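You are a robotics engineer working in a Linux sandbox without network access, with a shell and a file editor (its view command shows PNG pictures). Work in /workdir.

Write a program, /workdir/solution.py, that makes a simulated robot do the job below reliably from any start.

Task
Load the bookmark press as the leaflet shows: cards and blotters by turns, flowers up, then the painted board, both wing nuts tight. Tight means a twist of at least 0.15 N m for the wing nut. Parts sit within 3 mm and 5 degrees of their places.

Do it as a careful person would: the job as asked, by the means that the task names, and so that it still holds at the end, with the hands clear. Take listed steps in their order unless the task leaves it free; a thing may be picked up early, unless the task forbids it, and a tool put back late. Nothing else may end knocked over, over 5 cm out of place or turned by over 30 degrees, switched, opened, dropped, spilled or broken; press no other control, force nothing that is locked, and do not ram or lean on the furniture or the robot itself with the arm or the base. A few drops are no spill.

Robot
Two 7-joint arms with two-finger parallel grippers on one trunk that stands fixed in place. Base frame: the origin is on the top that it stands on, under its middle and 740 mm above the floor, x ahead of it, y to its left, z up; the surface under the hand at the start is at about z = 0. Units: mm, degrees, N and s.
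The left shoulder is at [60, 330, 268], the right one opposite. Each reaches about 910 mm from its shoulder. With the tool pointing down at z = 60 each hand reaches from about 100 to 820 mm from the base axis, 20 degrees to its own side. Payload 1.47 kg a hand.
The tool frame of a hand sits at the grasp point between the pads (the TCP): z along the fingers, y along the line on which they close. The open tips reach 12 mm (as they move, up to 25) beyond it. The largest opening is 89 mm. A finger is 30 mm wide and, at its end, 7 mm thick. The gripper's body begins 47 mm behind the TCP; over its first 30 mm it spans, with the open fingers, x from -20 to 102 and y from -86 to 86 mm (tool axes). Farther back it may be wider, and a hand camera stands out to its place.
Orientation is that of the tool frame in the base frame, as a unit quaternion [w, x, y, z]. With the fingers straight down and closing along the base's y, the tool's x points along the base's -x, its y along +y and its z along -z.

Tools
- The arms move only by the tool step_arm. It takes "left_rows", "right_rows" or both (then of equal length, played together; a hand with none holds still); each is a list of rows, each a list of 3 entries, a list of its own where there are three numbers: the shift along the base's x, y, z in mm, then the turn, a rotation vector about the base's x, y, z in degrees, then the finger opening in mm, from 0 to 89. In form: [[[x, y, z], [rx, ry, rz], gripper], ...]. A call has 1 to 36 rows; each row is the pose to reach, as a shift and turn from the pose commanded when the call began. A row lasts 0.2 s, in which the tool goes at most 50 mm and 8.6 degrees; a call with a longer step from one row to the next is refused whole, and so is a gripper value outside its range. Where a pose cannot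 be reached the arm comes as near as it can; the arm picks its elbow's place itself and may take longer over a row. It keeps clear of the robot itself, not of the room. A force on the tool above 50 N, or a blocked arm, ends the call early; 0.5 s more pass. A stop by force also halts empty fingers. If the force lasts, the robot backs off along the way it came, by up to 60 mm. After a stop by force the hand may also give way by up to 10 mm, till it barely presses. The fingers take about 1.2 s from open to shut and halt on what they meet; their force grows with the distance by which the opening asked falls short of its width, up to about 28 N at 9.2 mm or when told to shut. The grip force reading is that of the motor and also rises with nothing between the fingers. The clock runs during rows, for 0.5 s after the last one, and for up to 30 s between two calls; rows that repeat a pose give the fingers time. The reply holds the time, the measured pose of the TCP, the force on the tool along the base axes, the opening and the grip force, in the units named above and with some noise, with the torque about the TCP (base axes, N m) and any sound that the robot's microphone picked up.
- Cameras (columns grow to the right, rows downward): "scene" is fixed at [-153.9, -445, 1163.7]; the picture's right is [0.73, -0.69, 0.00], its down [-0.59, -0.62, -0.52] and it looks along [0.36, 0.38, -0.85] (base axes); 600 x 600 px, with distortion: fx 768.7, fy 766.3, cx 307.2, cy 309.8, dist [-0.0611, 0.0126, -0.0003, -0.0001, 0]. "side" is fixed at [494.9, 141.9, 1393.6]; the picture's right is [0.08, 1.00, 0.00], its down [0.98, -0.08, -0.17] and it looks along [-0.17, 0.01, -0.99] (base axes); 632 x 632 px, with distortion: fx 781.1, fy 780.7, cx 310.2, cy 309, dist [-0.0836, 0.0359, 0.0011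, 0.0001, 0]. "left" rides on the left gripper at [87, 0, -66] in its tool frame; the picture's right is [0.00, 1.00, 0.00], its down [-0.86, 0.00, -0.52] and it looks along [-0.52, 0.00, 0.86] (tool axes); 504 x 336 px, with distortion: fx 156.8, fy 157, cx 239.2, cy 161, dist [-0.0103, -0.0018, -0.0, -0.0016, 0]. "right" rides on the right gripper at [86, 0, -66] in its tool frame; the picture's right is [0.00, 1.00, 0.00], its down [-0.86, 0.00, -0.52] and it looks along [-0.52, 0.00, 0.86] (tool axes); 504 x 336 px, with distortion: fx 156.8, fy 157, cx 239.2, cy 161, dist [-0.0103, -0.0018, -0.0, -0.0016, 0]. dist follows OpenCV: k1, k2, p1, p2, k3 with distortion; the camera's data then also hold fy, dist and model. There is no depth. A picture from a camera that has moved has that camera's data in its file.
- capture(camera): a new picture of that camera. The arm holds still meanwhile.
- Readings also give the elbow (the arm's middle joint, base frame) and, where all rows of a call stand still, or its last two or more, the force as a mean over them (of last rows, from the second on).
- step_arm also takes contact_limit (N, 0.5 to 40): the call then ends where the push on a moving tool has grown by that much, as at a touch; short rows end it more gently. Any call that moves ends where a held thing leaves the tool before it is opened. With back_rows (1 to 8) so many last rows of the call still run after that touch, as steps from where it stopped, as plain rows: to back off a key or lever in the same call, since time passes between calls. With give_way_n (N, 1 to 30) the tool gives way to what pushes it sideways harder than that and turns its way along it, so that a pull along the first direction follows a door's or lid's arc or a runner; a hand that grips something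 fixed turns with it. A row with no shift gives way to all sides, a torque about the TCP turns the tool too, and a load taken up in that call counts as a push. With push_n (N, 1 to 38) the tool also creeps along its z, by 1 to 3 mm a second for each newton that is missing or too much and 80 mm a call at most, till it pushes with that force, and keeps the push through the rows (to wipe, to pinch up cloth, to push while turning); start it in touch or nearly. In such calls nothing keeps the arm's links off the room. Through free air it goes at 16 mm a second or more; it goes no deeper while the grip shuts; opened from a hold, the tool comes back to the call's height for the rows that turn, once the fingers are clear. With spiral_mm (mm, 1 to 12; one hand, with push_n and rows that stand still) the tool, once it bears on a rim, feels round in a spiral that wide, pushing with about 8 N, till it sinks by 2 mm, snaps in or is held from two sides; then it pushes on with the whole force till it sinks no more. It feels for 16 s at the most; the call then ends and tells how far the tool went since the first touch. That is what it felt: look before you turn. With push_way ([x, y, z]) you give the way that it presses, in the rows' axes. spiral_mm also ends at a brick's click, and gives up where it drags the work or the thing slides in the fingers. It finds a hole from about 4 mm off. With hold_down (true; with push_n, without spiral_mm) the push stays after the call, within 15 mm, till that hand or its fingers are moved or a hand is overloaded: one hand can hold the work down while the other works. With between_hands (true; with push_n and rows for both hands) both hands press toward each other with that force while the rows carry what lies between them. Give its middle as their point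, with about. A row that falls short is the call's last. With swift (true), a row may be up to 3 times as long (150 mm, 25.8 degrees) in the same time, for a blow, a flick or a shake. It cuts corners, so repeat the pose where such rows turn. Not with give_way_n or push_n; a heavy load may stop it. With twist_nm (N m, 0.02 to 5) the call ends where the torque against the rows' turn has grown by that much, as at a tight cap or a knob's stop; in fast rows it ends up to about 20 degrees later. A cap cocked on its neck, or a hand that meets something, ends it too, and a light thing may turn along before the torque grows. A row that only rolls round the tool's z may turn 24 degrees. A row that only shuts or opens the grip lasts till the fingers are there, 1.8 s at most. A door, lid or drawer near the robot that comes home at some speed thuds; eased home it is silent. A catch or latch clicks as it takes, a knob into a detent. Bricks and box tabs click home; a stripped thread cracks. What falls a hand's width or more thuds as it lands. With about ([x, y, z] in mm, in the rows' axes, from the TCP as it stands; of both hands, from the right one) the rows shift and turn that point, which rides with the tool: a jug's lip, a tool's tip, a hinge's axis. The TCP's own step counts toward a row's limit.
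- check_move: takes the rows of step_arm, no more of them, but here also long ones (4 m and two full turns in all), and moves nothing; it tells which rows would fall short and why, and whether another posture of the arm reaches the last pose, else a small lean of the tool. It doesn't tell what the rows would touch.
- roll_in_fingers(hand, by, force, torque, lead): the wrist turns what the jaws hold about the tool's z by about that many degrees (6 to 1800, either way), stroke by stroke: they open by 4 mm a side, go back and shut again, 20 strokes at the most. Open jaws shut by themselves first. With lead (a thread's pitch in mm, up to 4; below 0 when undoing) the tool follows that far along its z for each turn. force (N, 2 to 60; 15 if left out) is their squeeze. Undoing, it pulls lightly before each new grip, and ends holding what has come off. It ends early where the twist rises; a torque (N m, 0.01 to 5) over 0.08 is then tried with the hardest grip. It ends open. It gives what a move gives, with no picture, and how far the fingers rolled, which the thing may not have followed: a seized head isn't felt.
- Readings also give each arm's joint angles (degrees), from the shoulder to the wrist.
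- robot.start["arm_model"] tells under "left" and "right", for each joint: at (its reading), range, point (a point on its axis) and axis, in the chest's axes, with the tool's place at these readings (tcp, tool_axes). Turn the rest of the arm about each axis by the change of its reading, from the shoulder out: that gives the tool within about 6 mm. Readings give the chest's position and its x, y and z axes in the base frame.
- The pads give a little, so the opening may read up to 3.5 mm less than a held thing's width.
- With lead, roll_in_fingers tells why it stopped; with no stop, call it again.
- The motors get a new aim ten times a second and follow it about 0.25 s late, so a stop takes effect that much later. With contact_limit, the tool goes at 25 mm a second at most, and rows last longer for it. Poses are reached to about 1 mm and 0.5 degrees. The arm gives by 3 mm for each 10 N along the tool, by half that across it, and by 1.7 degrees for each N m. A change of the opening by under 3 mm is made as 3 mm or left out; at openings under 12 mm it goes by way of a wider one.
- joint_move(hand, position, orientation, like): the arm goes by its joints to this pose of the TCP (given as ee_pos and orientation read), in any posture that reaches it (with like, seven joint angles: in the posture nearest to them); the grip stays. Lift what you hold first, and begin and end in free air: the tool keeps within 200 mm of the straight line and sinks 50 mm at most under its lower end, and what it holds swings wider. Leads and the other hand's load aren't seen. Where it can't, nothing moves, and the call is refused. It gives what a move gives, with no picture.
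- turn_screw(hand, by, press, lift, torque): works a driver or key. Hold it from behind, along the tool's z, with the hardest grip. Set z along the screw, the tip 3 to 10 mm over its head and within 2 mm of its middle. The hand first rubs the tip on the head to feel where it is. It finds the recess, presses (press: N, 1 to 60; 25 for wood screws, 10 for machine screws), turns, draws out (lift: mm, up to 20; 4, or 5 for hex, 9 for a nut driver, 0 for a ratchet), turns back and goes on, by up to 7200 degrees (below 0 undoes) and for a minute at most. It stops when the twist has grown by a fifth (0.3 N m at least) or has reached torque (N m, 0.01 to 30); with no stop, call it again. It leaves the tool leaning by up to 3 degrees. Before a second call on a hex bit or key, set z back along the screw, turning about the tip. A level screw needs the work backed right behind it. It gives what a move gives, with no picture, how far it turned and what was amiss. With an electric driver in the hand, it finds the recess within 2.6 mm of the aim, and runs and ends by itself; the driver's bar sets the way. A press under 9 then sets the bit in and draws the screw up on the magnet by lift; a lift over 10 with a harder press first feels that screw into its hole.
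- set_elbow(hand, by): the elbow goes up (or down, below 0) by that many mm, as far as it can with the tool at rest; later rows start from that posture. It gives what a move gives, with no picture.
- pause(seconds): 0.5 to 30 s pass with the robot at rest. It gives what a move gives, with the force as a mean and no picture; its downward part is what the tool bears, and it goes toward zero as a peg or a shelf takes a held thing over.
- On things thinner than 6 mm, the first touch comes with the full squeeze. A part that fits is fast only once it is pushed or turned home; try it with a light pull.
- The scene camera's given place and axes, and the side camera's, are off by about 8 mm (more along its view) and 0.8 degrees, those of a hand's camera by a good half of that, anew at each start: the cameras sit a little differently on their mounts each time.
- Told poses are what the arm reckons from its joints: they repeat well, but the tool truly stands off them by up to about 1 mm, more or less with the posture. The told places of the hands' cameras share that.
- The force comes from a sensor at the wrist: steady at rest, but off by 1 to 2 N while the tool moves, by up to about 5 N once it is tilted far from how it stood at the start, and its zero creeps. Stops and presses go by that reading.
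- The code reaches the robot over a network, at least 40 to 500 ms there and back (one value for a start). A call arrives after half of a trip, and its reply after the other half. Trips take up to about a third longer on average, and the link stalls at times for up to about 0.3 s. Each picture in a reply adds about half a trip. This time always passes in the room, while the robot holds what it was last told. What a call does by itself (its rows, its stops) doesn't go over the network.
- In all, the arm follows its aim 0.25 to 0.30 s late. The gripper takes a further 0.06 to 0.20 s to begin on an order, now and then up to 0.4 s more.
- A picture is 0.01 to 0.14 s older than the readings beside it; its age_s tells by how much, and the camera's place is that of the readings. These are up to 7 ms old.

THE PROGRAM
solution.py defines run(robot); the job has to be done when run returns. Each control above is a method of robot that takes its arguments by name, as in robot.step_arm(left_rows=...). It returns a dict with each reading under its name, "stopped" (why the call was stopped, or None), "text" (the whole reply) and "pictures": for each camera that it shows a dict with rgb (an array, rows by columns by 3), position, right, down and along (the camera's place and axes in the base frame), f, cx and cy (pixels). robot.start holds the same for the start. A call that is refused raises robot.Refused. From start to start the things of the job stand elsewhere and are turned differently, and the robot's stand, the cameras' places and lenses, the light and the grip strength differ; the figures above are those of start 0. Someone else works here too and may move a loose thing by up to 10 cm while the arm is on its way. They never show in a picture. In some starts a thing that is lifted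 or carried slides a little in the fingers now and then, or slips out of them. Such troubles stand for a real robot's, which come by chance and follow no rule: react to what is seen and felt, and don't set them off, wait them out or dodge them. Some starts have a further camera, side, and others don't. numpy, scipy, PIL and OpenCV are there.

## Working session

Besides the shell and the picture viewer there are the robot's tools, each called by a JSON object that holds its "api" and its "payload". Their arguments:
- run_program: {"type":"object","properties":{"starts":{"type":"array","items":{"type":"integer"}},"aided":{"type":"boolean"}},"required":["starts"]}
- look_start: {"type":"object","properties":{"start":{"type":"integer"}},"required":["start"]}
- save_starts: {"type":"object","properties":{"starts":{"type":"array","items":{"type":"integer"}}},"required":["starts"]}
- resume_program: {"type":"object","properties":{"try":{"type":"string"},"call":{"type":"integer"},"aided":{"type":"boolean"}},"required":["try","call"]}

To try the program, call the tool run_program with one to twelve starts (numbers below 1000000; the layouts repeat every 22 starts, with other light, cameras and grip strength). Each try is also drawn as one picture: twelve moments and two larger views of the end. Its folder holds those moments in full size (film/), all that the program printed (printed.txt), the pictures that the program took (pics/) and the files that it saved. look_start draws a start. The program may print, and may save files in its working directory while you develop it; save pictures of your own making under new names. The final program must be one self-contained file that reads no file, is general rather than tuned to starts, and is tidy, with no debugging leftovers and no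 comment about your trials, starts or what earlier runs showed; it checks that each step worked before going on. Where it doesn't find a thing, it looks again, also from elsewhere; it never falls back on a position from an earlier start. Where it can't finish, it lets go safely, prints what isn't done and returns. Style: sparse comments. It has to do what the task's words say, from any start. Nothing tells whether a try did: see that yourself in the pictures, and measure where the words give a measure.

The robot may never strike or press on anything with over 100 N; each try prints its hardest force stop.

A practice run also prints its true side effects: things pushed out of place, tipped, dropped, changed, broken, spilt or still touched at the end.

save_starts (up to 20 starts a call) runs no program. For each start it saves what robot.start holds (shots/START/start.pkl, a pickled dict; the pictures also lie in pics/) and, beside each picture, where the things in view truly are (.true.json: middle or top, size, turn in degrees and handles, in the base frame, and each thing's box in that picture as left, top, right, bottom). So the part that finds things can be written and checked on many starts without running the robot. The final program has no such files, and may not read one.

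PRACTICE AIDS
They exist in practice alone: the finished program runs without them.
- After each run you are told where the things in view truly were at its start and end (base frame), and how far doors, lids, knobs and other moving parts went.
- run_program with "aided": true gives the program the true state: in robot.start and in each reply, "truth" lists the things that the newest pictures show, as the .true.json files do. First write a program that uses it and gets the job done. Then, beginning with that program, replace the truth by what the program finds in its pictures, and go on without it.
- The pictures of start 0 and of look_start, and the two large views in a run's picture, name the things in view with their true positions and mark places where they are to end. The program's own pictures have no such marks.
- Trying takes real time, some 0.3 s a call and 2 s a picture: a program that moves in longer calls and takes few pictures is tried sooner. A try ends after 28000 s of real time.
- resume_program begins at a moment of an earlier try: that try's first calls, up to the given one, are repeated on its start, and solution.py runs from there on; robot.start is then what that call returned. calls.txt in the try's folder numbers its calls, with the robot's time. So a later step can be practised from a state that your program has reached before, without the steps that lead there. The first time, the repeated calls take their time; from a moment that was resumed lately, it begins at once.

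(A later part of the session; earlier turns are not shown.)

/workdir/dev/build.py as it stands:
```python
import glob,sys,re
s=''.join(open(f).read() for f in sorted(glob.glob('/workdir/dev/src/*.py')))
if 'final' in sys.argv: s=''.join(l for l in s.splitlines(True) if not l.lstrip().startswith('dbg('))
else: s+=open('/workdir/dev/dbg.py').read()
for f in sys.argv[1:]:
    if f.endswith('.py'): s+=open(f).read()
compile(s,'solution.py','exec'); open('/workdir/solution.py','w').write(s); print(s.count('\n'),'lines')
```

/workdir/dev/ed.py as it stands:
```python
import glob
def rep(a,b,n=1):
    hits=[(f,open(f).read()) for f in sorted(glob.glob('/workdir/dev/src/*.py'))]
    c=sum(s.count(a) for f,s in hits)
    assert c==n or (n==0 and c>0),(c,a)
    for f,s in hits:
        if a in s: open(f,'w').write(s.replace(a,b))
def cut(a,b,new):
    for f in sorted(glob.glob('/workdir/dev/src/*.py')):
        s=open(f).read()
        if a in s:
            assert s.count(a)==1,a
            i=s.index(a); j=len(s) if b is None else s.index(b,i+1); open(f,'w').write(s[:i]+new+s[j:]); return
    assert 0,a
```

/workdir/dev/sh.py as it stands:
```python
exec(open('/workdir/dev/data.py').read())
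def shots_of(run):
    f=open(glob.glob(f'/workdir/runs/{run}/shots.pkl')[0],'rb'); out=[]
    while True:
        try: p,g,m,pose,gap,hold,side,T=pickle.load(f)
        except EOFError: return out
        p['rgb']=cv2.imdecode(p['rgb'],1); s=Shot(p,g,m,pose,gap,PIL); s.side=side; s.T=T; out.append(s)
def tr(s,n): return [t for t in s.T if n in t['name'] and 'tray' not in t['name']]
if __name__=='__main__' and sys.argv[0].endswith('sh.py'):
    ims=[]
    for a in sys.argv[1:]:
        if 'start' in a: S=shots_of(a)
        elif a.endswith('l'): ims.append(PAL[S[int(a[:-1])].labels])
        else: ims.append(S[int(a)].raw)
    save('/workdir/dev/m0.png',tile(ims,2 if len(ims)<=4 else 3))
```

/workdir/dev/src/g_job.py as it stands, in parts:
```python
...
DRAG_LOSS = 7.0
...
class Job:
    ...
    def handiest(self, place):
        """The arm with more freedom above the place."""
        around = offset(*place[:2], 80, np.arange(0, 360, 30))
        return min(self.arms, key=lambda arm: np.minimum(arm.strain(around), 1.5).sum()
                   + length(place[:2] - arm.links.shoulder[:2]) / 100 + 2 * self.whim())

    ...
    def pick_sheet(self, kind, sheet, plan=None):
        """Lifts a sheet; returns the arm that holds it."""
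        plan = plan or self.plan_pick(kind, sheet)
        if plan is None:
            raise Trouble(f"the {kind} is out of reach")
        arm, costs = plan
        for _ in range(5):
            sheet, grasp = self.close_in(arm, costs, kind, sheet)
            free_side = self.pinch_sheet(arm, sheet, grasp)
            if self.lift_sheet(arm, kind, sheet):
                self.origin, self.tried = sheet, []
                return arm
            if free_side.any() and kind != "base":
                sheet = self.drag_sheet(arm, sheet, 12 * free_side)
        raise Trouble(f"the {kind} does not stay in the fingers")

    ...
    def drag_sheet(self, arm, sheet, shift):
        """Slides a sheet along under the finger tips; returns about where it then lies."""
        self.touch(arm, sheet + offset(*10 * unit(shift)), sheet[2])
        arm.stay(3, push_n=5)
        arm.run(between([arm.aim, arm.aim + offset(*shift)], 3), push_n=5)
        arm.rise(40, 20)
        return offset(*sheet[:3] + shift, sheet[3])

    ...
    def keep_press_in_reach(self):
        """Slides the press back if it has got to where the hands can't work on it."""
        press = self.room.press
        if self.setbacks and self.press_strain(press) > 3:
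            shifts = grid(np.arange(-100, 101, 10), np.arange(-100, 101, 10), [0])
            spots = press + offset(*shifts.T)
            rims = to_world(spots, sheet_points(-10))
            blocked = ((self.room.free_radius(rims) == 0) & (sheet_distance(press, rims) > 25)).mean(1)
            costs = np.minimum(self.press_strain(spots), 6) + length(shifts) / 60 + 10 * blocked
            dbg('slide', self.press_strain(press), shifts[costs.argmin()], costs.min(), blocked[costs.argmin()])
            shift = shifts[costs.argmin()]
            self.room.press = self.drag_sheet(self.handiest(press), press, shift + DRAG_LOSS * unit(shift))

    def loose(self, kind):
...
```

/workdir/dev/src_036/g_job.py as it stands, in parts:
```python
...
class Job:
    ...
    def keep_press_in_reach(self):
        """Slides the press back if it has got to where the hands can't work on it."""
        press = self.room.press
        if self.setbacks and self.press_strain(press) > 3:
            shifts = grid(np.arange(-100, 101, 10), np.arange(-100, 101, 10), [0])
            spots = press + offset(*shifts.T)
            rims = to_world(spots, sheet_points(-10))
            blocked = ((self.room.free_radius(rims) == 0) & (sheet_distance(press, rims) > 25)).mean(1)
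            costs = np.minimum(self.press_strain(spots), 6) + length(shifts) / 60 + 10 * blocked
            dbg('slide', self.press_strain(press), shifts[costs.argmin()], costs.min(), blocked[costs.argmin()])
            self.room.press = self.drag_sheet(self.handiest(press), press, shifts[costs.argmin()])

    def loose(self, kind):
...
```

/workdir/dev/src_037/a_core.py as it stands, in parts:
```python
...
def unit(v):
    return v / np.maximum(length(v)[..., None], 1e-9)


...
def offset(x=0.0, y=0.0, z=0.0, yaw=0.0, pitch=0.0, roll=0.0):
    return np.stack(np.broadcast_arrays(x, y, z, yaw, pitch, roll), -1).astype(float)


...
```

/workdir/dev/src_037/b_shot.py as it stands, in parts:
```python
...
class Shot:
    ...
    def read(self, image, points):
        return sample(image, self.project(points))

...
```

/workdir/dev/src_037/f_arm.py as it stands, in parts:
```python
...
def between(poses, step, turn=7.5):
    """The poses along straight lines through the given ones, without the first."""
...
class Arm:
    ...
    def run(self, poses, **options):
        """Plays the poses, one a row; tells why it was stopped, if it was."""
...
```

```bash
cd /workdir && grep -H -E "^(SHOVE \[|slide)" runs/037_*/out.txt | cut -c1-170; cat dev/ev.sh; bash dev/ev.sh 037_start123 'xxxx' 190 | awk '/STEP layer 2/,/STEP layer 3/' | head -150
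```

```text
runs/037_start119/out.txt:SHOVE [ 155.07 -112.25 20.5 -174.68 0. 0. ] [ 0. -34. 0.]
runs/037_start119/out.txt:slide inf [ 0. 30. 0.] 0.7503685678424618 0.0
runs/037_start119/out.txt:SHOVE [ 154.79 -101.35 43. -173.19 0. 0. ] [ 0. -44. 0.]
runs/037_start123/out.txt:SHOVE [228.39 -91.35 20.5 41.07 0. 0. ] [-16.26 -32.52 0. ]
runs/037_start123/out.txt:slide inf [10. 20. 0.] 0.6736332183658718 0.0
runs/037_start123/out.txt:SHOVE [230.03 -90.79 43. 40.85 0. 0. ] [-16.26 -32.52 0. ]
runs/037_start229/out.txt:SHOVE [ 193.7 -111.75 20.5 -173.38 0. 0. ] [ 0. -44. 0.]
runs/037_start229/out.txt:slide inf [ 0. 30. 0.] 0.7637550340666224 0.0
runs/037_start229/out.txt:SHOVE [ 196.43 -118.28 43. -177.11 0. 0. ] [-29.9 -29.9 0. ]
runs/037_start231/out.txt:SHOVE [242.05 170.94 20.5 93.56 0. 0. ] [-44. 0. 0.]
runs/037_start231/out.txt:slide inf [ 30. -10. 0.] 0.8258732837294565 0.0
runs/037_start231/out.txt:SHOVE [238.53 161.75 43. 96.29 0. 0. ] [-44. 0. 0.]
#!/bin/bash
awk '/^shot/{s=$2; next} /^(DROP|TROUBLE|STEP|press |fallen|truly|bites|part|felt|grasp|threaded|bolts|sheet|nut |survey)/{print NR" #"s" "$0}' /workdir/runs/$1/out.txt | grep -v "${2:-^\$}" | cut -c1-${3:-215}
193 #33 STEP layer 2 (daisy) real 188
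206 #35 bolts [36 36] [36 36]
207 #35 press right 1 [228.88 -90.91 18. 41.01 0. 0. ]  ('T', [229.0, -92.0, 25.0], 41.0, 0)
220 #38 sheet [ 293.24 -429.77 20.77 90.36 0.19 -1.33] ('T', [293.0, -430.0, 19.0], -90.0, 0)
223 #38 grasp [-4. -0.32 13.8 -0. -0. 1.33] [0. 0. 0. 0.19 0.25 0.28 0.24 0.03 0.13 0. 0. 0.11 0.37 0.4 0.4 0.26 0.01 0.01]
234 #41 TROUBLE the right hand did not arrive (stopped in row 5 (right hand): the held thing left the tool; the commanded pose is now the measured one)
251 #44 bolts [54 54] [51 54]
252 #44 press right 1 [228.51 -91.23 18. 40.97 0. 0. ]  ('T', [229.0, -92.0, 25.0], 41.0, 0)
253 #44 fallen daisy [-209.62 -72.85 47.42 7.18 -1.99 52.74] -1.55
254 #44 truly ('T', [335.0, -431.0, 21.0], -90.0, 3) ('T', [229.0, -92.0, 25.0], 41.0, 0)
303 #55 bolts [54 54] [53 51]
304 #55 press right 1 [228.46 -91.3 18. 41. 0. 0. ]  ('T', [229.0, -92.0, 25.0], 41.0, 0)
310 #55 felt 18.3 18.0
320 #55 survey {'daisy': [[332.0, -432.0, 92.0], [343.0, -415.0, 98.0]], 'card': [[284.0, 172.0, 92.0], [200.0, 172.0, 92.0]], 'fern': [[384.0, -432.0, 92.0], [432.0, -356.0, 0.0]], 'board':
329 #57 bolts [36 36] [35 36]
330 #57 press right 1 [228.38 -91.01 18. 41.06 0. 0. ]  ('T', [229.0, -92.0, 25.0], 41.0, 0)
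343 #60 sheet [ 334.88 -430.21 22.23 90.26 0.09 -5.13] ('T', [335.0, -431.0, 21.0], -90.0, 3)
346 #60 grasp [-4. -1.23 13.74 0. -0. 5.13] [0.29 0.31 0.29 0.4 0.42 0.49 0.52 0.46 0.52 0.24 0.24 0.27 0.43 0.53 0.58 0.53 0.49 0.49]
370 #63 sheet [ 324.02 -430.5 23.04 90.32 0.22 -5.27] ('T', [324.0, -431.0, 21.0], -90.0, 3)
373 #63 grasp [-4. -1.27 13.74 0. -0. 5.27] [0.09 0.14 0.13 0.25 0.34 0.43 0.49 0.42 0.44 0.1 0.1 0.19 0.31 0.41 0.5 0.54 0.49 0.5 ]
397 #66 sheet [ 308.84 -431.23 22.75 89.8 0.16 -4.14] ('T', [309.0, -432.0, 21.0], -91.0, 3)
400 #66 grasp [-4. -1. 13.76 0. -0. 4.14] [0.48 0.5 0.5 0.6 0.62 0.64 0.63 0.5 0.58 0.45 0.44 0.46 0.55 0.6 0.66 0.6 0.5 0.5 ]
424 #69 sheet [ 299.06 -432.47 21.02 89.85 0.16 -1.15] ('T', [299.0, -433.0, 19.0], -91.0, 0)
427 #69 grasp [-4. -0.28 13.8 -0. 0. 1.15] [0.25 0.25 0.26 0.45 0.44 0.43 0.42 0.25 0.31 0.25 0.26 0.45 0.54 0.64 0.68 0.65 0.54 0.49]
451 #72 sheet [ 295.24 -433.72 20.65 89.96 0.11 -1.14] ('T', [295.0, -434.0, 19.0], -90.0, 0)
454 #72 grasp [-4. -0.27 13.8 0. -0. 1.14] [0.26 0.25 0.35 0.45 0.46 0.49 0.41 0.26 0.37 0.25 0.25 0.28 0.49 0.58 0.6 0.6 0.43 0.43]
470 #73 TROUBLE the daisy does not stay in the fingers
486 #76 bolts [54 54] [49 53]
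487 #76 press right 1 [228.68 -91.14 18. 40.97 0. 0. ]  ('T', [229.0, -92.0, 25.0], 41.0, 0)
488 #76 fallen daisy [ -66.31 -141.57 55.5 72.68 -4.86 -65.23] -1.57
489 #76 truly ('T', [290.0, -435.0, 19.0], -90.0, 0) ('T', [229.0, -92.0, 25.0], 41.0, 0)
537 #87 bolts [54 54] [54 50]
538 #87 press right 1 [228.35 -91.37 18. 41.02 0. 0. ]  ('T', [229.0, -92.0, 25.0], 41.0, 0)
544 #87 felt 18.3 18.0
554 #87 survey {'daisy': [[292.0, -436.0, 88.0], [297.0, -439.0, 90.0]], 'card': [[288.0, 172.0, 92.0], [200.0, 172.0, 92.0]], 'fern': [[352.0, -436.0, 88.0], [408.0, -360.0, 0.0], [404.0, -
563 #89 bolts [36 36] [36 36]
564 #89 press right 1 [228.47 -91.01 18. 41.07 0. 0. ]  ('T', [229.0, -92.0, 25.0], 41.0, 0)
577 #92 sheet [ 290.2 -434.52 19.92 89.87 -0.1 0.27] ('T', [290.0, -435.0, 19.0], -90.0, 0)
580 #92 grasp [-4. 0.06 13.8 0. 0. -0.27] [0.25 0.25 0.29 0.4 0.39 0.4 0.34 0.25 0.29 0.25 0.25 0.25 0.38 0.47 0.49 0.51 0.36 0.41]
604 #95 sheet [ 287.04 -435.49 20.93 89.94 0.25 -1.32] ('T', [287.0, -436.0, 19.0], -90.0, 0)
607 #95 grasp [-4. -0.32 13.8 0. 0. 1.32] [0.32 0.31 0.33 0.41 0.39 0.39 0.32 0.26 0.33 0.29 0.32 0.37 0.39 0.49 0.49 0.53 0.43 0.45]
631 #98 sheet [ 282.69 -436.57 20.85 89.88 0.18 -1.17] ('T', [282.0, -437.0, 19.0], -91.0, 0)
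634 #98 grasp [-4. -0.28 13.8 0. -0. 1.17] [0.25 0.25 0.27 0.31 0.31 0.31 0.27 0.26 0.29 0.25 0.25 0.25 0.28 0.33 0.36 0.35 0.33 0.36]
658 #101 sheet [ 277.56 -436.46 20.99 89.87 0.28 -0.91] ('T', [277.0, -437.0, 19.0], -91.0, 0)
661 #101 grasp [-4. -0.22 13.8 -0. -0. 0.91] [0.25 0.25 0.29 0.31 0.31 0.33 0.28 0.27 0.32 0.25 0.25 0.25 0.27 0.33 0.34 0.35 0.34 0.38]
685 #104 sheet [ 273.27 -437.47 21.26 89.85 0.37 -1.12] ('T', [273.0, -438.0, 19.0], -91.0, 0)
688 #104 grasp [-4. -0.27 13.8 0. 0. 1.12] [0.25 0.25 0.29 0.32 0.31 0.32 0.29 0.27 0.34 0.25 0.25 0.26 0.27 0.34 0.37 0.38 0.41 0.39]
704 #105 TROUBLE the daisy does not stay in the fingers
720 #108 bolts [54 54] [53 53]
721 #108 press right 1 [228.57 -91.39 18. 40.98 0. 0. ]  ('T', [229.0, -92.0, 25.0], 41.0, 0)
722 #108 fallen daisy [ -68.4 -131.85 65.26 48.95 -20.27 -27.77] -1.34
723 #108 truly ('T', [264.0, -438.0, 19.0], -90.0, 0) ('T', [229.0, -92.0, 25.0], 41.0, 0)
771 #119 bolts [54 54] [54 54]
772 #119 press right 1 [228.31 -91.13 18. 41.01 0. 0. ]  ('T', [229.0, -92.0, 25.0], 41.0, 0)
778 #119 felt 18.4 18.0
788 #119 survey {'daisy': [[264.0, -440.0, 88.0], [276.0, -443.0, 90.0]], 'card': [[288.0, 172.0, 92.0], [200.0, 168.0, 92.0]], 'fern': [[332.0, -440.0, 88.0], [404.0, -500.0, 4.0], [404.0, 
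797 #121 bolts [36 36] [36 36]
798 #121 press right 1 [228.39 -91.35 18. 41.07 0. 0. ]  ('T', [229.0, -92.0, 25.0], 41.0, 0)
811 #124 sheet [ 264.29 -437.71 19.32 90.02 -0.29 0.14] ('T', [264.0, -438.0, 19.0], -90.0, 0)
814 #124 grasp [-4. 0.03 13.8 -0. 0. -0.14] [0.25 0.25 0.29 0.32 0.32 0.32 0.3 0.29 0.3 0.25 0.25 0.25 0.25 0.33 0.33 0.33 0.36 0.33]
832 #129 threaded [0. 0.] 7 False [-0.5 -0. -7.02 0.15 -0.05 -0.12] ('T', [229.0, -91.0, 45.0], 41.0, 0) ('T', [229.0, -92.0, 25.0], 41.0, 0)
841 #129 felt 20.8 20.5
843 #129 STEP layer 3 (card) real 685
```

```bash
cd /workdir && sed -n '577,660p' runs/037_start123/out.txt | cut -c1-190; python dev/sh.py 037_start123 61 70 93 99 105 125
```

```text
sheet [ 290.2 -434.52 19.92 89.87 -0.1 0.27] ('T', [290.0, -435.0, 19.0], -90.0, 0)
  r 693.0 [ 290.8 -438.7 78.7 89.84 -0. 0. ] 65.6 [-0.2, -0.1, -0.1] 0.01   
  elbow [-11.2 -28.5 -17.4 170.3 -13.3 37.9 74.1] 2.515754228827973
grasp [-4. 0.06 13.8 0. 0. -0.27] [0.25 0.25 0.29 0.4 0.39 0.4 0.34 0.25 0.29 0.25 0.25 0.25 0.38 0.47 0.49 0.51 0.36 0.41]
shot 93
fit daisy 1 [ 290.27 -434.37 20.04 89.87 -0.12 0.27] 1.0 1.0 0.94
  r 696.4 [ 291.3 -438.6 40.5 89.84 -0. -0.16] 65.6 [-0.5, -0.1, 0.2] 0.0 {'contact_limit': 4} stopped in row 10 (right hand): touch 
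  r 698.4 [ 292.2 -438.8 39.6 90.16 0. -0.32] 66.0 [-0.4, 1.5, 4.1] 0.05 {'push_n': 5}  
  r 700.0 [ 293.8 -439.9 43.5 90. -0.08 -0.24] 50.7 [-0.3, 0.1, 0.0] 0.0 {'push_n': 8} stopped in row 2 (right hand): the held thing left the tool 
  r 702.2 [ 292.5 -440. 43.3 90. -0.08 -0.24] 65.6 [-0.3, -0.1, -0.1] 0.0   
  r 703.5 [ 292.9 -439.7 73.1 90. -0.08 -0.41] 65.6 [-0.5, 0.0, -0.1] 0.0   
  r 705.3 [ 292.9 -439.9 72.9 90. -0.16 -0.32] 13.9 [-0.4, 0.0, -0.1] 0.0   
  r 707.0 [ 278.9 -434.1 86.5 90. -0.16 -0.32] 13.9 [-0.6, 0.1, 0.1] 0.01   
  elbow [-13. -34.1 -16. 172.2 -13.1 41.4 73.5] 2.746185634510539
  r 709.4 [ 279. -434.3 53.8 90. -0.16 -0.32] 13.9 [-0.5, 0.0, 0.1] 0.01 {'contact_limit': 3}  
  r 711.6 [ 279.6 -434.6 46. 90. -0.16 -0.32] 13.9 [-0.2, 0.3, 0.8] 0.0 {'contact_limit': 3} stopped in row 7 (right hand): touch 
  r 713.0 [ 279.8 -434.7 45.8 90. -0.16 -0.32] 13.9 [-1.9, 1.2, 5.9] -0.01 {'push_n': 5}  
  r 714.7 [ 268.7 -435.1 45.5 90. -0. -0.49] 13.9 [1.6, -0.6, 3.9] -0.01 {'push_n': 5}  
  r 715.9 [ 267. -434.2 83.7 90. -0. -0.16] 13.9 [-0.7, 0.1, 0.1] 0.0   
  r 718.1 [ 267.2 -434.2 83.5 90. -0. -0.16] 88.7 [-0.6, 0.0, 0.1] 0.0   
  r 719.9 [ 278.2 -421.8 149.9 90. 0.32 0.16] 88.7 [-0.5, 0.0, -0.1] 0.01   
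  elbow [-12.3 -45.9 -10.7 167. -9.4 58.8 75.1] 2.695074722754441
shot 94
  r 722.0 [ 349.1 -427.7 109.9 109.79 0.01 0.41] 88.7 [-0.8, 0.2, 0.1] 0.0   
  elbow [ -3.9 -21.7 -15.7 159. -8.8 42.6 58.2] 1.4412147082177853
shot 95
fit daisy 2 [ 287.04 -435.49 20.93 89.94 0.25 -1.32] 1.0 1.0 0.94
sheet [ 287.04 -435.49 20.93 89.94 0.25 -1.32] ('T', [287.0, -436.0, 19.0], -90.0, 0)
  r 724.6 [ 286.5 -439.7 79.8 89.51 0.24 0.4 ] 66.0 [-0.5, -0.1, 0.2] 0.01   
  elbow [-12.8 -29.3 -15.8 170.6 -12.9 38.7 73.9] 2.1099515946505107
grasp [-4. -0.32 13.8 0. 0. 1.32] [0.32 0.31 0.33 0.41 0.39 0.39 0.32 0.26 0.33 0.29 0.32 0.37 0.39 0.49 0.49 0.53 0.43 0.45]
shot 96
fit daisy 1 [ 286.91 -435.12 20.75 89.91 0.22 -1.32] 1.0 1.0 0.92
  r 728.2 [ 286.7 -439.7 40. 89.68 0.16 -0.16] 66.0 [-1.1, -0.1, 2.3] 0.01 {'contact_limit': 4} stopped in row 11 (right hand): touch 
  r 730.2 [ 288.2 -439.7 39.2 89.67 0.24 -0.41] 66.3 [-0.3, -1.1, 4.3] 0.0 {'push_n': 5}  
  r 731.9 [ 289.5 -440.5 43.8 89.84 0.24 -0.41] 50.0 [0.0, -0.1, -0.1] 0.01 {'push_n': 8} stopped in row 3 (right hand): the held thing left the tool 
  r 733.3 [ 289.3 -440.7 43.1 89.84 0.4 -0.41] 66.0 [-0.2, -0.1, 0.1] 0.01   
  r 734.5 [ 289.1 -440.8 73.4 89.84 0.4 -0.57] 66.0 [-0.4, -0.2, -0.1] 0.0   
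  r 736.3 [ 289.1 -440.9 73.6 89.84 0.4 -0.57] 13.6 [-0.4, -0.3, -0.1] 0.0   
  r 738.0 [ 277. -435.5 85.4 89.84 -0. 0. ] 13.6 [-0.5, -0.2, 0.1] 0.01   
  elbow [-14.3 -34. -14.9 172.4 -12.5 41.3 72.9] 2.6598003458507264
  r 740.3 [ 277. -435.5 55.5 89.84 -0. -0.16] 13.6 [-0.5, 0.1, 0.4] 0.01 {'contact_limit': 3}  
  r 742.8 [ 277.2 -435.8 45.8 89.84 -0. -0.16] 13.6 [-0.3, 0.4, 0.6] 0.01 {'contact_limit': 3} stopped in row 9 (right hand): touch 
  r 744.2 [ 277.4 -435.9 45.7 89.84 -0. -0.16] 13.6 [-2.0, 1.1, 5.8] 0.0 {'push_n': 5}  
  r 746.0 [ 267.5 -436.7 45.7 89.84 0.16 -0.49] 13.6 [2.0, 1.0, 5.7] 0.01 {'push_n': 5}  
  r 747.2 [ 264.7 -435.3 82.7 89.84 0.08 -0.24] 13.6 [-0.4, -0.1, 0.0] 0.01   
  r 749.2 [ 264.7 -435.3 82.7 89.84 -0. -0.16] 88.7 [-0.4, 0.1, -0.2] 0.01   
  r 751.0 [ 275.3 -422.8 149.4 89.84 0.08 -0.08] 88.7 [-0.6, -0.2, 0.0] 0.0   
  elbow [-13.6 -46.7 -10.2 167.5 -8.7 58.9 74. ] 2.632452301520175
shot 97
  r 753.1 [ 345.7 -429.1 109. 110.2 0.04 0.25] 88.7 [-0.5, 0.4, 0.3] 0.0   
  elbow [ -5.1 -22.1 -14.9 159.6 -8.5 42.4 57.1] 1.2064835274612733
shot 98
fit daisy 2 [ 282.69 -436.57 20.85 89.88 0.18 -1.17] 1.0 1.0 0.93
sheet [ 282.69 -436.57 20.85 89.88 0.18 -1.17] ('T', [282.0, -437.0, 19.0], -91.0, 0)
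  r 755.9 [ 281.7 -440.2 79.5 90. 0.41 0.08] 65.6 [-0.3, 0.4, 0.0] 0.01   
  elbow [-15.6 -30.5 -13.4 171.7 -11.6 38.6 71.8] 1.5248512915339916
grasp [-4. -0.28 13.8 0. -0. 1.17] [0.25 0.25 0.27 0.31 0.31 0.31 0.27 0.26 0.29 0.25 0.25 0.25 0.28 0.33 0.36 0.35 0.33 0.36]
shot 99
fit daisy 1 [ 282.72 -436.32 20.78 89.87 0.15 -1.16] 1.0 1.0 0.93
  r 759.3 [ 282.4 -441.1 40.3 90.16 0.41 0.08] 66.0 [-0.6, -0.1, 2.1] 0.01 {'contact_limit': 4} stopped in row 10 (right hand): touch 
  r 761.4 [ 284.4 -440.9 39.2 90. 0.49 -0.32] 66.3 [-0.4, -0.8, 3.8] -0.02 {'push_n': 5}  
  r 763.6 [ 284.4 -441.4 43. 90. 0.16 -0.16] 52.4 [-1.0, 0.1, 2.3] 0.01 {'push_n': 8} stopped in row 6 (right hand): the held thing left the tool 
  r 765.0 [ 284.4 -441.4 43. 90. 0.16 -0.16] 66.3 [-0.4, 0.1, 0.0] 0.0   
  r 766.2 [ 284.2 -440.8 72.8 90. 0.24 -0.08] 66.3 [-0.1, 0.0, 0.1] 0.0   
  r 768.0 [ 284.4 -440.8 72.6 90. 0.16 -0.16] 13.9 [-0.2, 0.1, 0.2] 0.0   
  r 769.7 [ 272.5 -436.9 85.9 90. 0.16 -0.16] 13.9 [-0.2, 0.2, 0.1] 0.01   
  elbow [-16.8 -35. -12.6 173.1 -11.1 41.5 71.1] 1.6143970264267864
  r 771.9 [ 272.7 -436.8 54.8 90. 0.16 -0.16] 13.9 [-0.3, 0.1, 0.0] 0.0 {'contact_limit': 3}  
  r 774.3 [ 272.8 -436.9 45.8 90. 0.16 -0.16] 13.9 [0.0, 0.0, 0.5] -0.01 {'contact_limit': 3} stopped in row 8 (right hand): touch 
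  r 775.6 [ 272.9 -436.9 45.6 90. 0.16 -0.16] 13.9 [-2.3, 1.1, 6.1] 0.02 {'push_n': 5}  
  r 777.2 [ 261.6 -436.7 45.7 90. 0.16 -0.32] 13.6 [0.9, 0.6, 4.8] -0.02 {'push_n': 5}  
  r 778.4 [ 260.1 -436.7 83.8 90. 0.08 -0.08] 13.9 [-0.3, -0.2, 0.2] 0.0   
  r 780.5 [ 260.5 -436.7 83.5 90. -0. 0. ] 88.7 [-0.4, 0.1, -0.1] 0.0   
  r 782.2 [ 271.1 -424.2 150. 90. -0. 0.16] 88.7 [-0.1, 0.1, -0.2] 0.01   
  elbow [-15.9 -47.3 -8.5 167.7 -7.3 59.6 72. ] 1.8893846272818564
shot 100
  r 784.4 [ 340.9 -430.1 108.9 109.63 -0.02 0.57] 88.7 [-0.6, 0.1, 0.0] 0.0   
  elbow [ -7.9 -22.7 -12.4 160.2 -7.5 42.8 56.7] 0.8999900423767713
shot 101
fit daisy 2 [ 277.56 -436.46 20.99 89.87 0.28 -0.91] 1.0 1.0 0.93
sheet [ 277.56 -436.46 20.99 89.87 0.28 -0.91] ('T', [277.0, -437.0, 19.0], -91.0, 0)
  r 787.0 [ 277.2 -440.2 79.7 89.84 0.08 -0.08] 66.0 [0.0, -0.1, 0.2] 0.0   
  elbow [-17.9 -31.7 -11.6 172.5 -9.7 38.9 70. ] 1.3460165037720344
```

View /workdir/dev/m0.png

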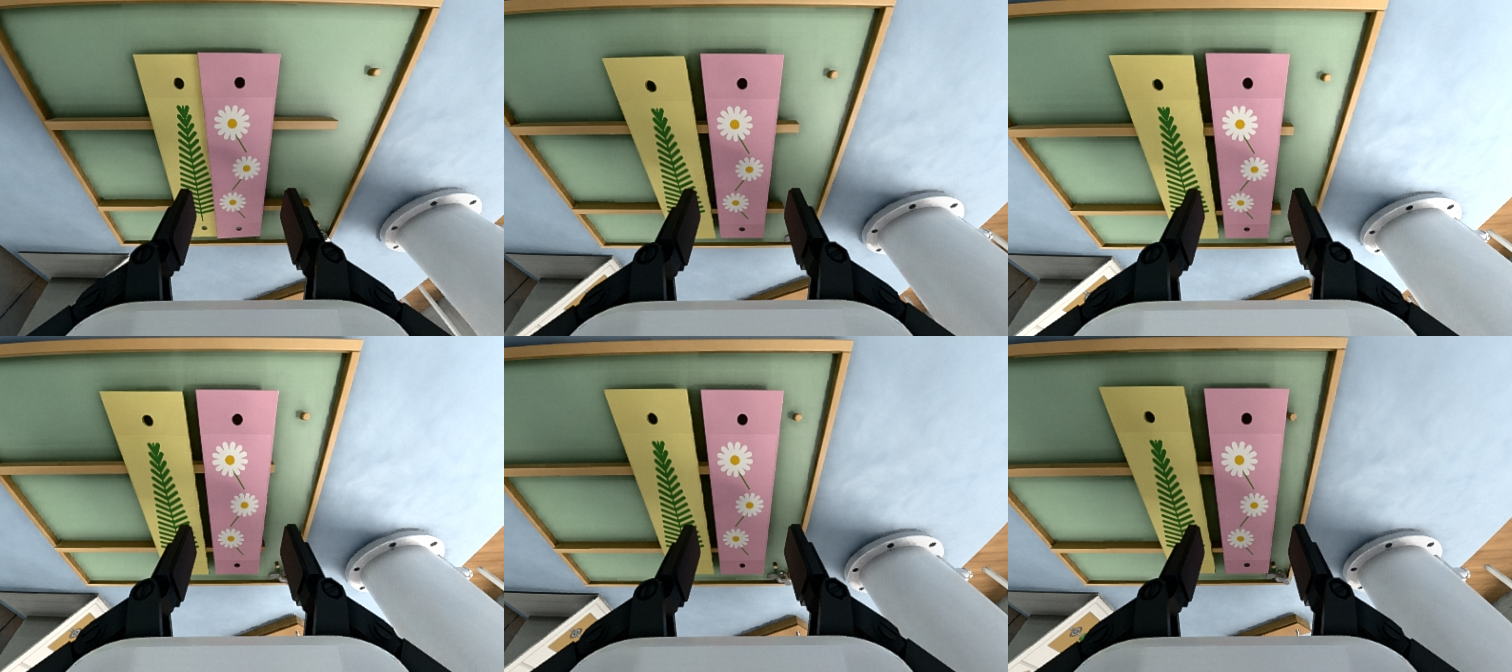

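```bash
cd /workdir && python - <<'E'
exec(open('dev/ed.py').read())
rep('''            shift = shifts[costs.argmin()]
            self.room.press = self.drag_sheet(self.handiest(press), press, shift + DRAG_LOSS * unit(shift))
''','''            self.room.press = self.drag_sheet(self.handiest(press), press, shifts[costs.argmin()])
''',1)
rep('''arm.run(between([arm.aim, arm.aim + offset(*shift)], 3), push_n=5)''','''arm.run(between([arm.aim, arm.aim + offset(*shift + DRAG_LOSS * unit(shift))], 3), push_n=5)''',1)
rep('''12 * free_side''','''14 * free_side''',1)
E
grep -n -B9 "TROUBLE the right hand did not arrive (out of" runs/037_start129/out.txt | cut -c1-200; grep -n -B14 "TROUBLE the nut is not where" runs/037_start1[12]9/out.txt | cut -c22-220
```

```text
827-  joints [-44.99 -18.86 -0. 119.26 -0. 79.59 0.01] [-44. -18.9 -0.7 119.3 -0.5 79.5 0.4]
828-  check (row 15: the arm would meet the other arm; short by 19.0 mm and 2.0 degrees; another postu
829-  check (row 16: the arm would meet the other arm; short by 22.0 mm and 2.0 degrees; another postu
830-  check (row 21: the arm would meet the other arm; short by 4.0 mm and 3.0 degrees; another postur
831-  check (row 22: the arm would meet the other arm; short by 10.0 mm and 7.0 degrees; another postu
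832-  check (row 21: joint 7 at its end (1 is at the shoulder); short by 14.0 mm and 7.0 degrees; anot
833-  check (row 22: joint 7 at its end (1 is at the shoulder); short by 13.0 mm and 7.0 degrees; anot
834-  r 868.7 [ 332.2 -208. 214.8 -42.03 22.89 -0.27] 37.6 [-1.1, -0.5, 0.5] -0.09   
835-  r 873.5 [286. 67.8 111.6 108.99 43.1 0.24] 37.6 [-1.0, -0.4, 0.4] 0.07   ['right hand out of reach, approached as far as the arm can']
836:TROUBLE the right hand did not arrive (out of reach)
--
920-  joints [-44.99 -18.86 -0. 119.26 -0. 79.59 0.01] [-44.2 -18.8 -0.7 119.3 -0.3 79.5 0.1]
921-  check (row 15: the arm would meet the other arm; short by 22.0 mm and 2.0 degrees; another postu
922-  check (row 16: the arm would meet the other arm; short by 21.0 mm and 2.0 degrees; another postu
923-  check (row 21: the arm would meet the other arm; short by 3.0 mm and 2.0 degrees; another postur
924-  check (row 22: the arm would meet the other arm; short by 9.0 mm and 6.0 degrees; another postur
925-  check (row 21: joint 7 at its end (1 is at the shoulder); short by 14.0 mm and 7.0 degrees; anot
926-  check (row 22: joint 7 at its end (1 is at the shoulder); short by 13.0 mm and 7.0 degrees; anot
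927-  r 972.8 [ 333.3 -207.9 214.9 -41.77 22.74 -0.28] 37.6 [-1.3, -0.4, 0.4] -0.1   
928-  r 978.4 [285.5 66.7 112.1 108.42 43.17 -0.33] 37.6 [-1.3, -0.7, 0.2] 0.1   ['right hand out of reach, approached as far as the arm can']
929:TROUBLE the right hand did not arrive (out of reach)
.txt-2058-  r 2399.1 [374. -86.2 29.7 -60.14 -29. 0.06] 0.0 [-0.2, -1.2, 0.1] 0.03 {'contact_limit': 3}  
.txt-2059-  r 2400.6 [374. -86.3 29.7 -60.14 -29. 0.06] 45.9 [-0.2, -0.9, 0.3] 0.02   
.txt-2060-  r 2401.6 [374. -86.9 59.2 -60.15 -28.85 0.11] 45.9 [-0.4, -1.0, 0.0] 0.04   
.txt-2061-  r 2403.2 [374.1 -86.9 59.2 -60.14 -29. 0.06] 88.5 [-0.4, -0.8, 0.2] 0.03   
.txt-2062-  r 2405.6 [ 428.4 -180.5 74.7 -60. 0.26 -0.02] 88.5 [-0.8, -1.0, 0.4] 0.0   
.txt-2063-  elbow [ 86.4 4.8 -63.9 143.1 7.8 35. -103.8] 0.8579779373050087
.txt-2064-shot 285
.txt-2065-  r 2407.2 [ 374.4 -180.4 75.2 -60. 0.16 0.04] 88.5 [-0.6, -1.3, 0.5] 0.0   
.txt-2066-  elbow [ 82.6 -12.1 -59.4 152.6 -18.1 35.1 -81.2] 4.980081028998029
.txt-2067-shot 286
.txt-2068-  r 2409.7 [ 424.1 -190.7 74.9 -99.98 -0.01 -0.16] 88.5 [-0.5, -1.0, 0.2] 0.01   
.txt-2069-  elbow [ 77.1 1.4 -56.1 144.7 2.3 34.7 -61. ] 0.014485860689887886
.txt-2070-shot 287
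.txt-2071-nut right [ 385. -105. 7.] [398.45 -93.44 0. 11.74 0. 0. ] [398.45 -93.44 9. ] -0.2 0.0 ('T', [74.0, -114.0, 52.0], -40.0, 0)
.txt:2072:TROUBLE the nut is not where it should be

.txt-1166-  l 1282.0 [515.8 555.6 25.3 -75.05 0.04 -0.32] 0.0 [0.1, 0.4, -0.2] -0.03 {'contact_limit': 3}  
.txt-1167-  l 1283.4 [515.8 555.6 25.3 -75.14 0.11 -0.23] 46.1 [0.2, 0.4, -0.2] -0.03   
.txt-1168-  l 1284.6 [515.7 555.5 54.7 -75.14 0.11 -0.23] 46.1 [0.1, 0.4, -0.5] -0.04   
.txt-1169-  l 1286.2 [515.8 555.7 54.6 -75.14 0.11 -0.23] 88.7 [0.1, 0.3, -0.4] -0.04   
.txt-1170-  l 1288.4 [535.6 471.6 74.8 -80.1 -0. 0. ] 88.7 [0.2, 0.4, -0.4] -0.04   
.txt-1171-  elbow [-18.3 17.6 1.7 121.9 -0.8 40.5 83.9] -0.043675961016219844
.txt-1172-shot 181
.txt-1173-  l 1292.5 [432.9 486.3 74.5 179.89 -0.23 -0.11] 88.7 [-0.4, 0.9, -0.2] -0.04   
.txt-1174-  elbow [-26.7 3.2 4. 141.7 -0.7 35.2 -22.2] -0.1021937146417713
.txt-1175-shot 182
.txt-1176-  l 1294.5 [ 487.4 558.6 75. -179.89 0.11 0.23] 88.7 [0.1, 0.4, -0.4] -0.03   
.txt-1177-  elbow [-33.8 15.9 5.7 124.5 -2.1 39.8 -26.7] 0.16268017696381776
.txt-1178-shot 183
.txt-1179-nut left [520. 540. 7.] [527.41 525.42 0. 89.34 0. 0. ] [527.41 525.42 9. ] -0.19 0.0 ('T', [247.0, 79.0, 5.0], 132.0, 113)
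.txt:1180:TROUBLE the nut is not where it should be
```

```bash
cd /workdir && python dev/build.py final && python dev/lint.py; cp solution.py dev/solution_038.py; rm -rf dev/src_038; cp -r dev/src dev/src_038; grep -n -i -E "dbg|truth|open\(|pickle" solution.py; python -c "import solution"; grep -n "#" solution.py | cut -c1-150
```

```text
1921 lines
32:# ---------------------------------------------------------------- geometry
116:# ---------------------------------------------------------------- pictures
119:# log(red / green) and log(blue / green), once the picture is balanced on the table's colour
231:# ---------------------------------------------------------------- seeing sheets
244:# only the corners of the camera's end, since the press may show behind its middle
246:# how far a fitted pose may stray from its guess
308:        # leave out the outer colour's own direction, so that shadows beside the edge don't count
512:# ---------------------------------------------------------------- seeing nuts
518:# what comes near the table when the hand is tilted far: the fingers' sides and the gripper's body
674:# ---------------------------------------------------------------- the room
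768:# ---------------------------------------------------------------- the arms
770:# x, y, z and radius in the hand's frame
937:        # the arm picks its own posture, so the wrist of a tilted hand may hang below it
1081:# ---------------------------------------------------------------- the job
1084:# grasps in a sheet's frame: both ways round, from its middle toward the camera's end, the last one leaning
1087:# the outer sides of the fingers on their way to a sheet's edges
1091:# a sunflower spiral round the measured place of the bolts
1168:    # ------------------------------------------------------------ finding things
1278:    # ------------------------------------------------------------ sheets
1657:    # ------------------------------------------------------------ nuts
```

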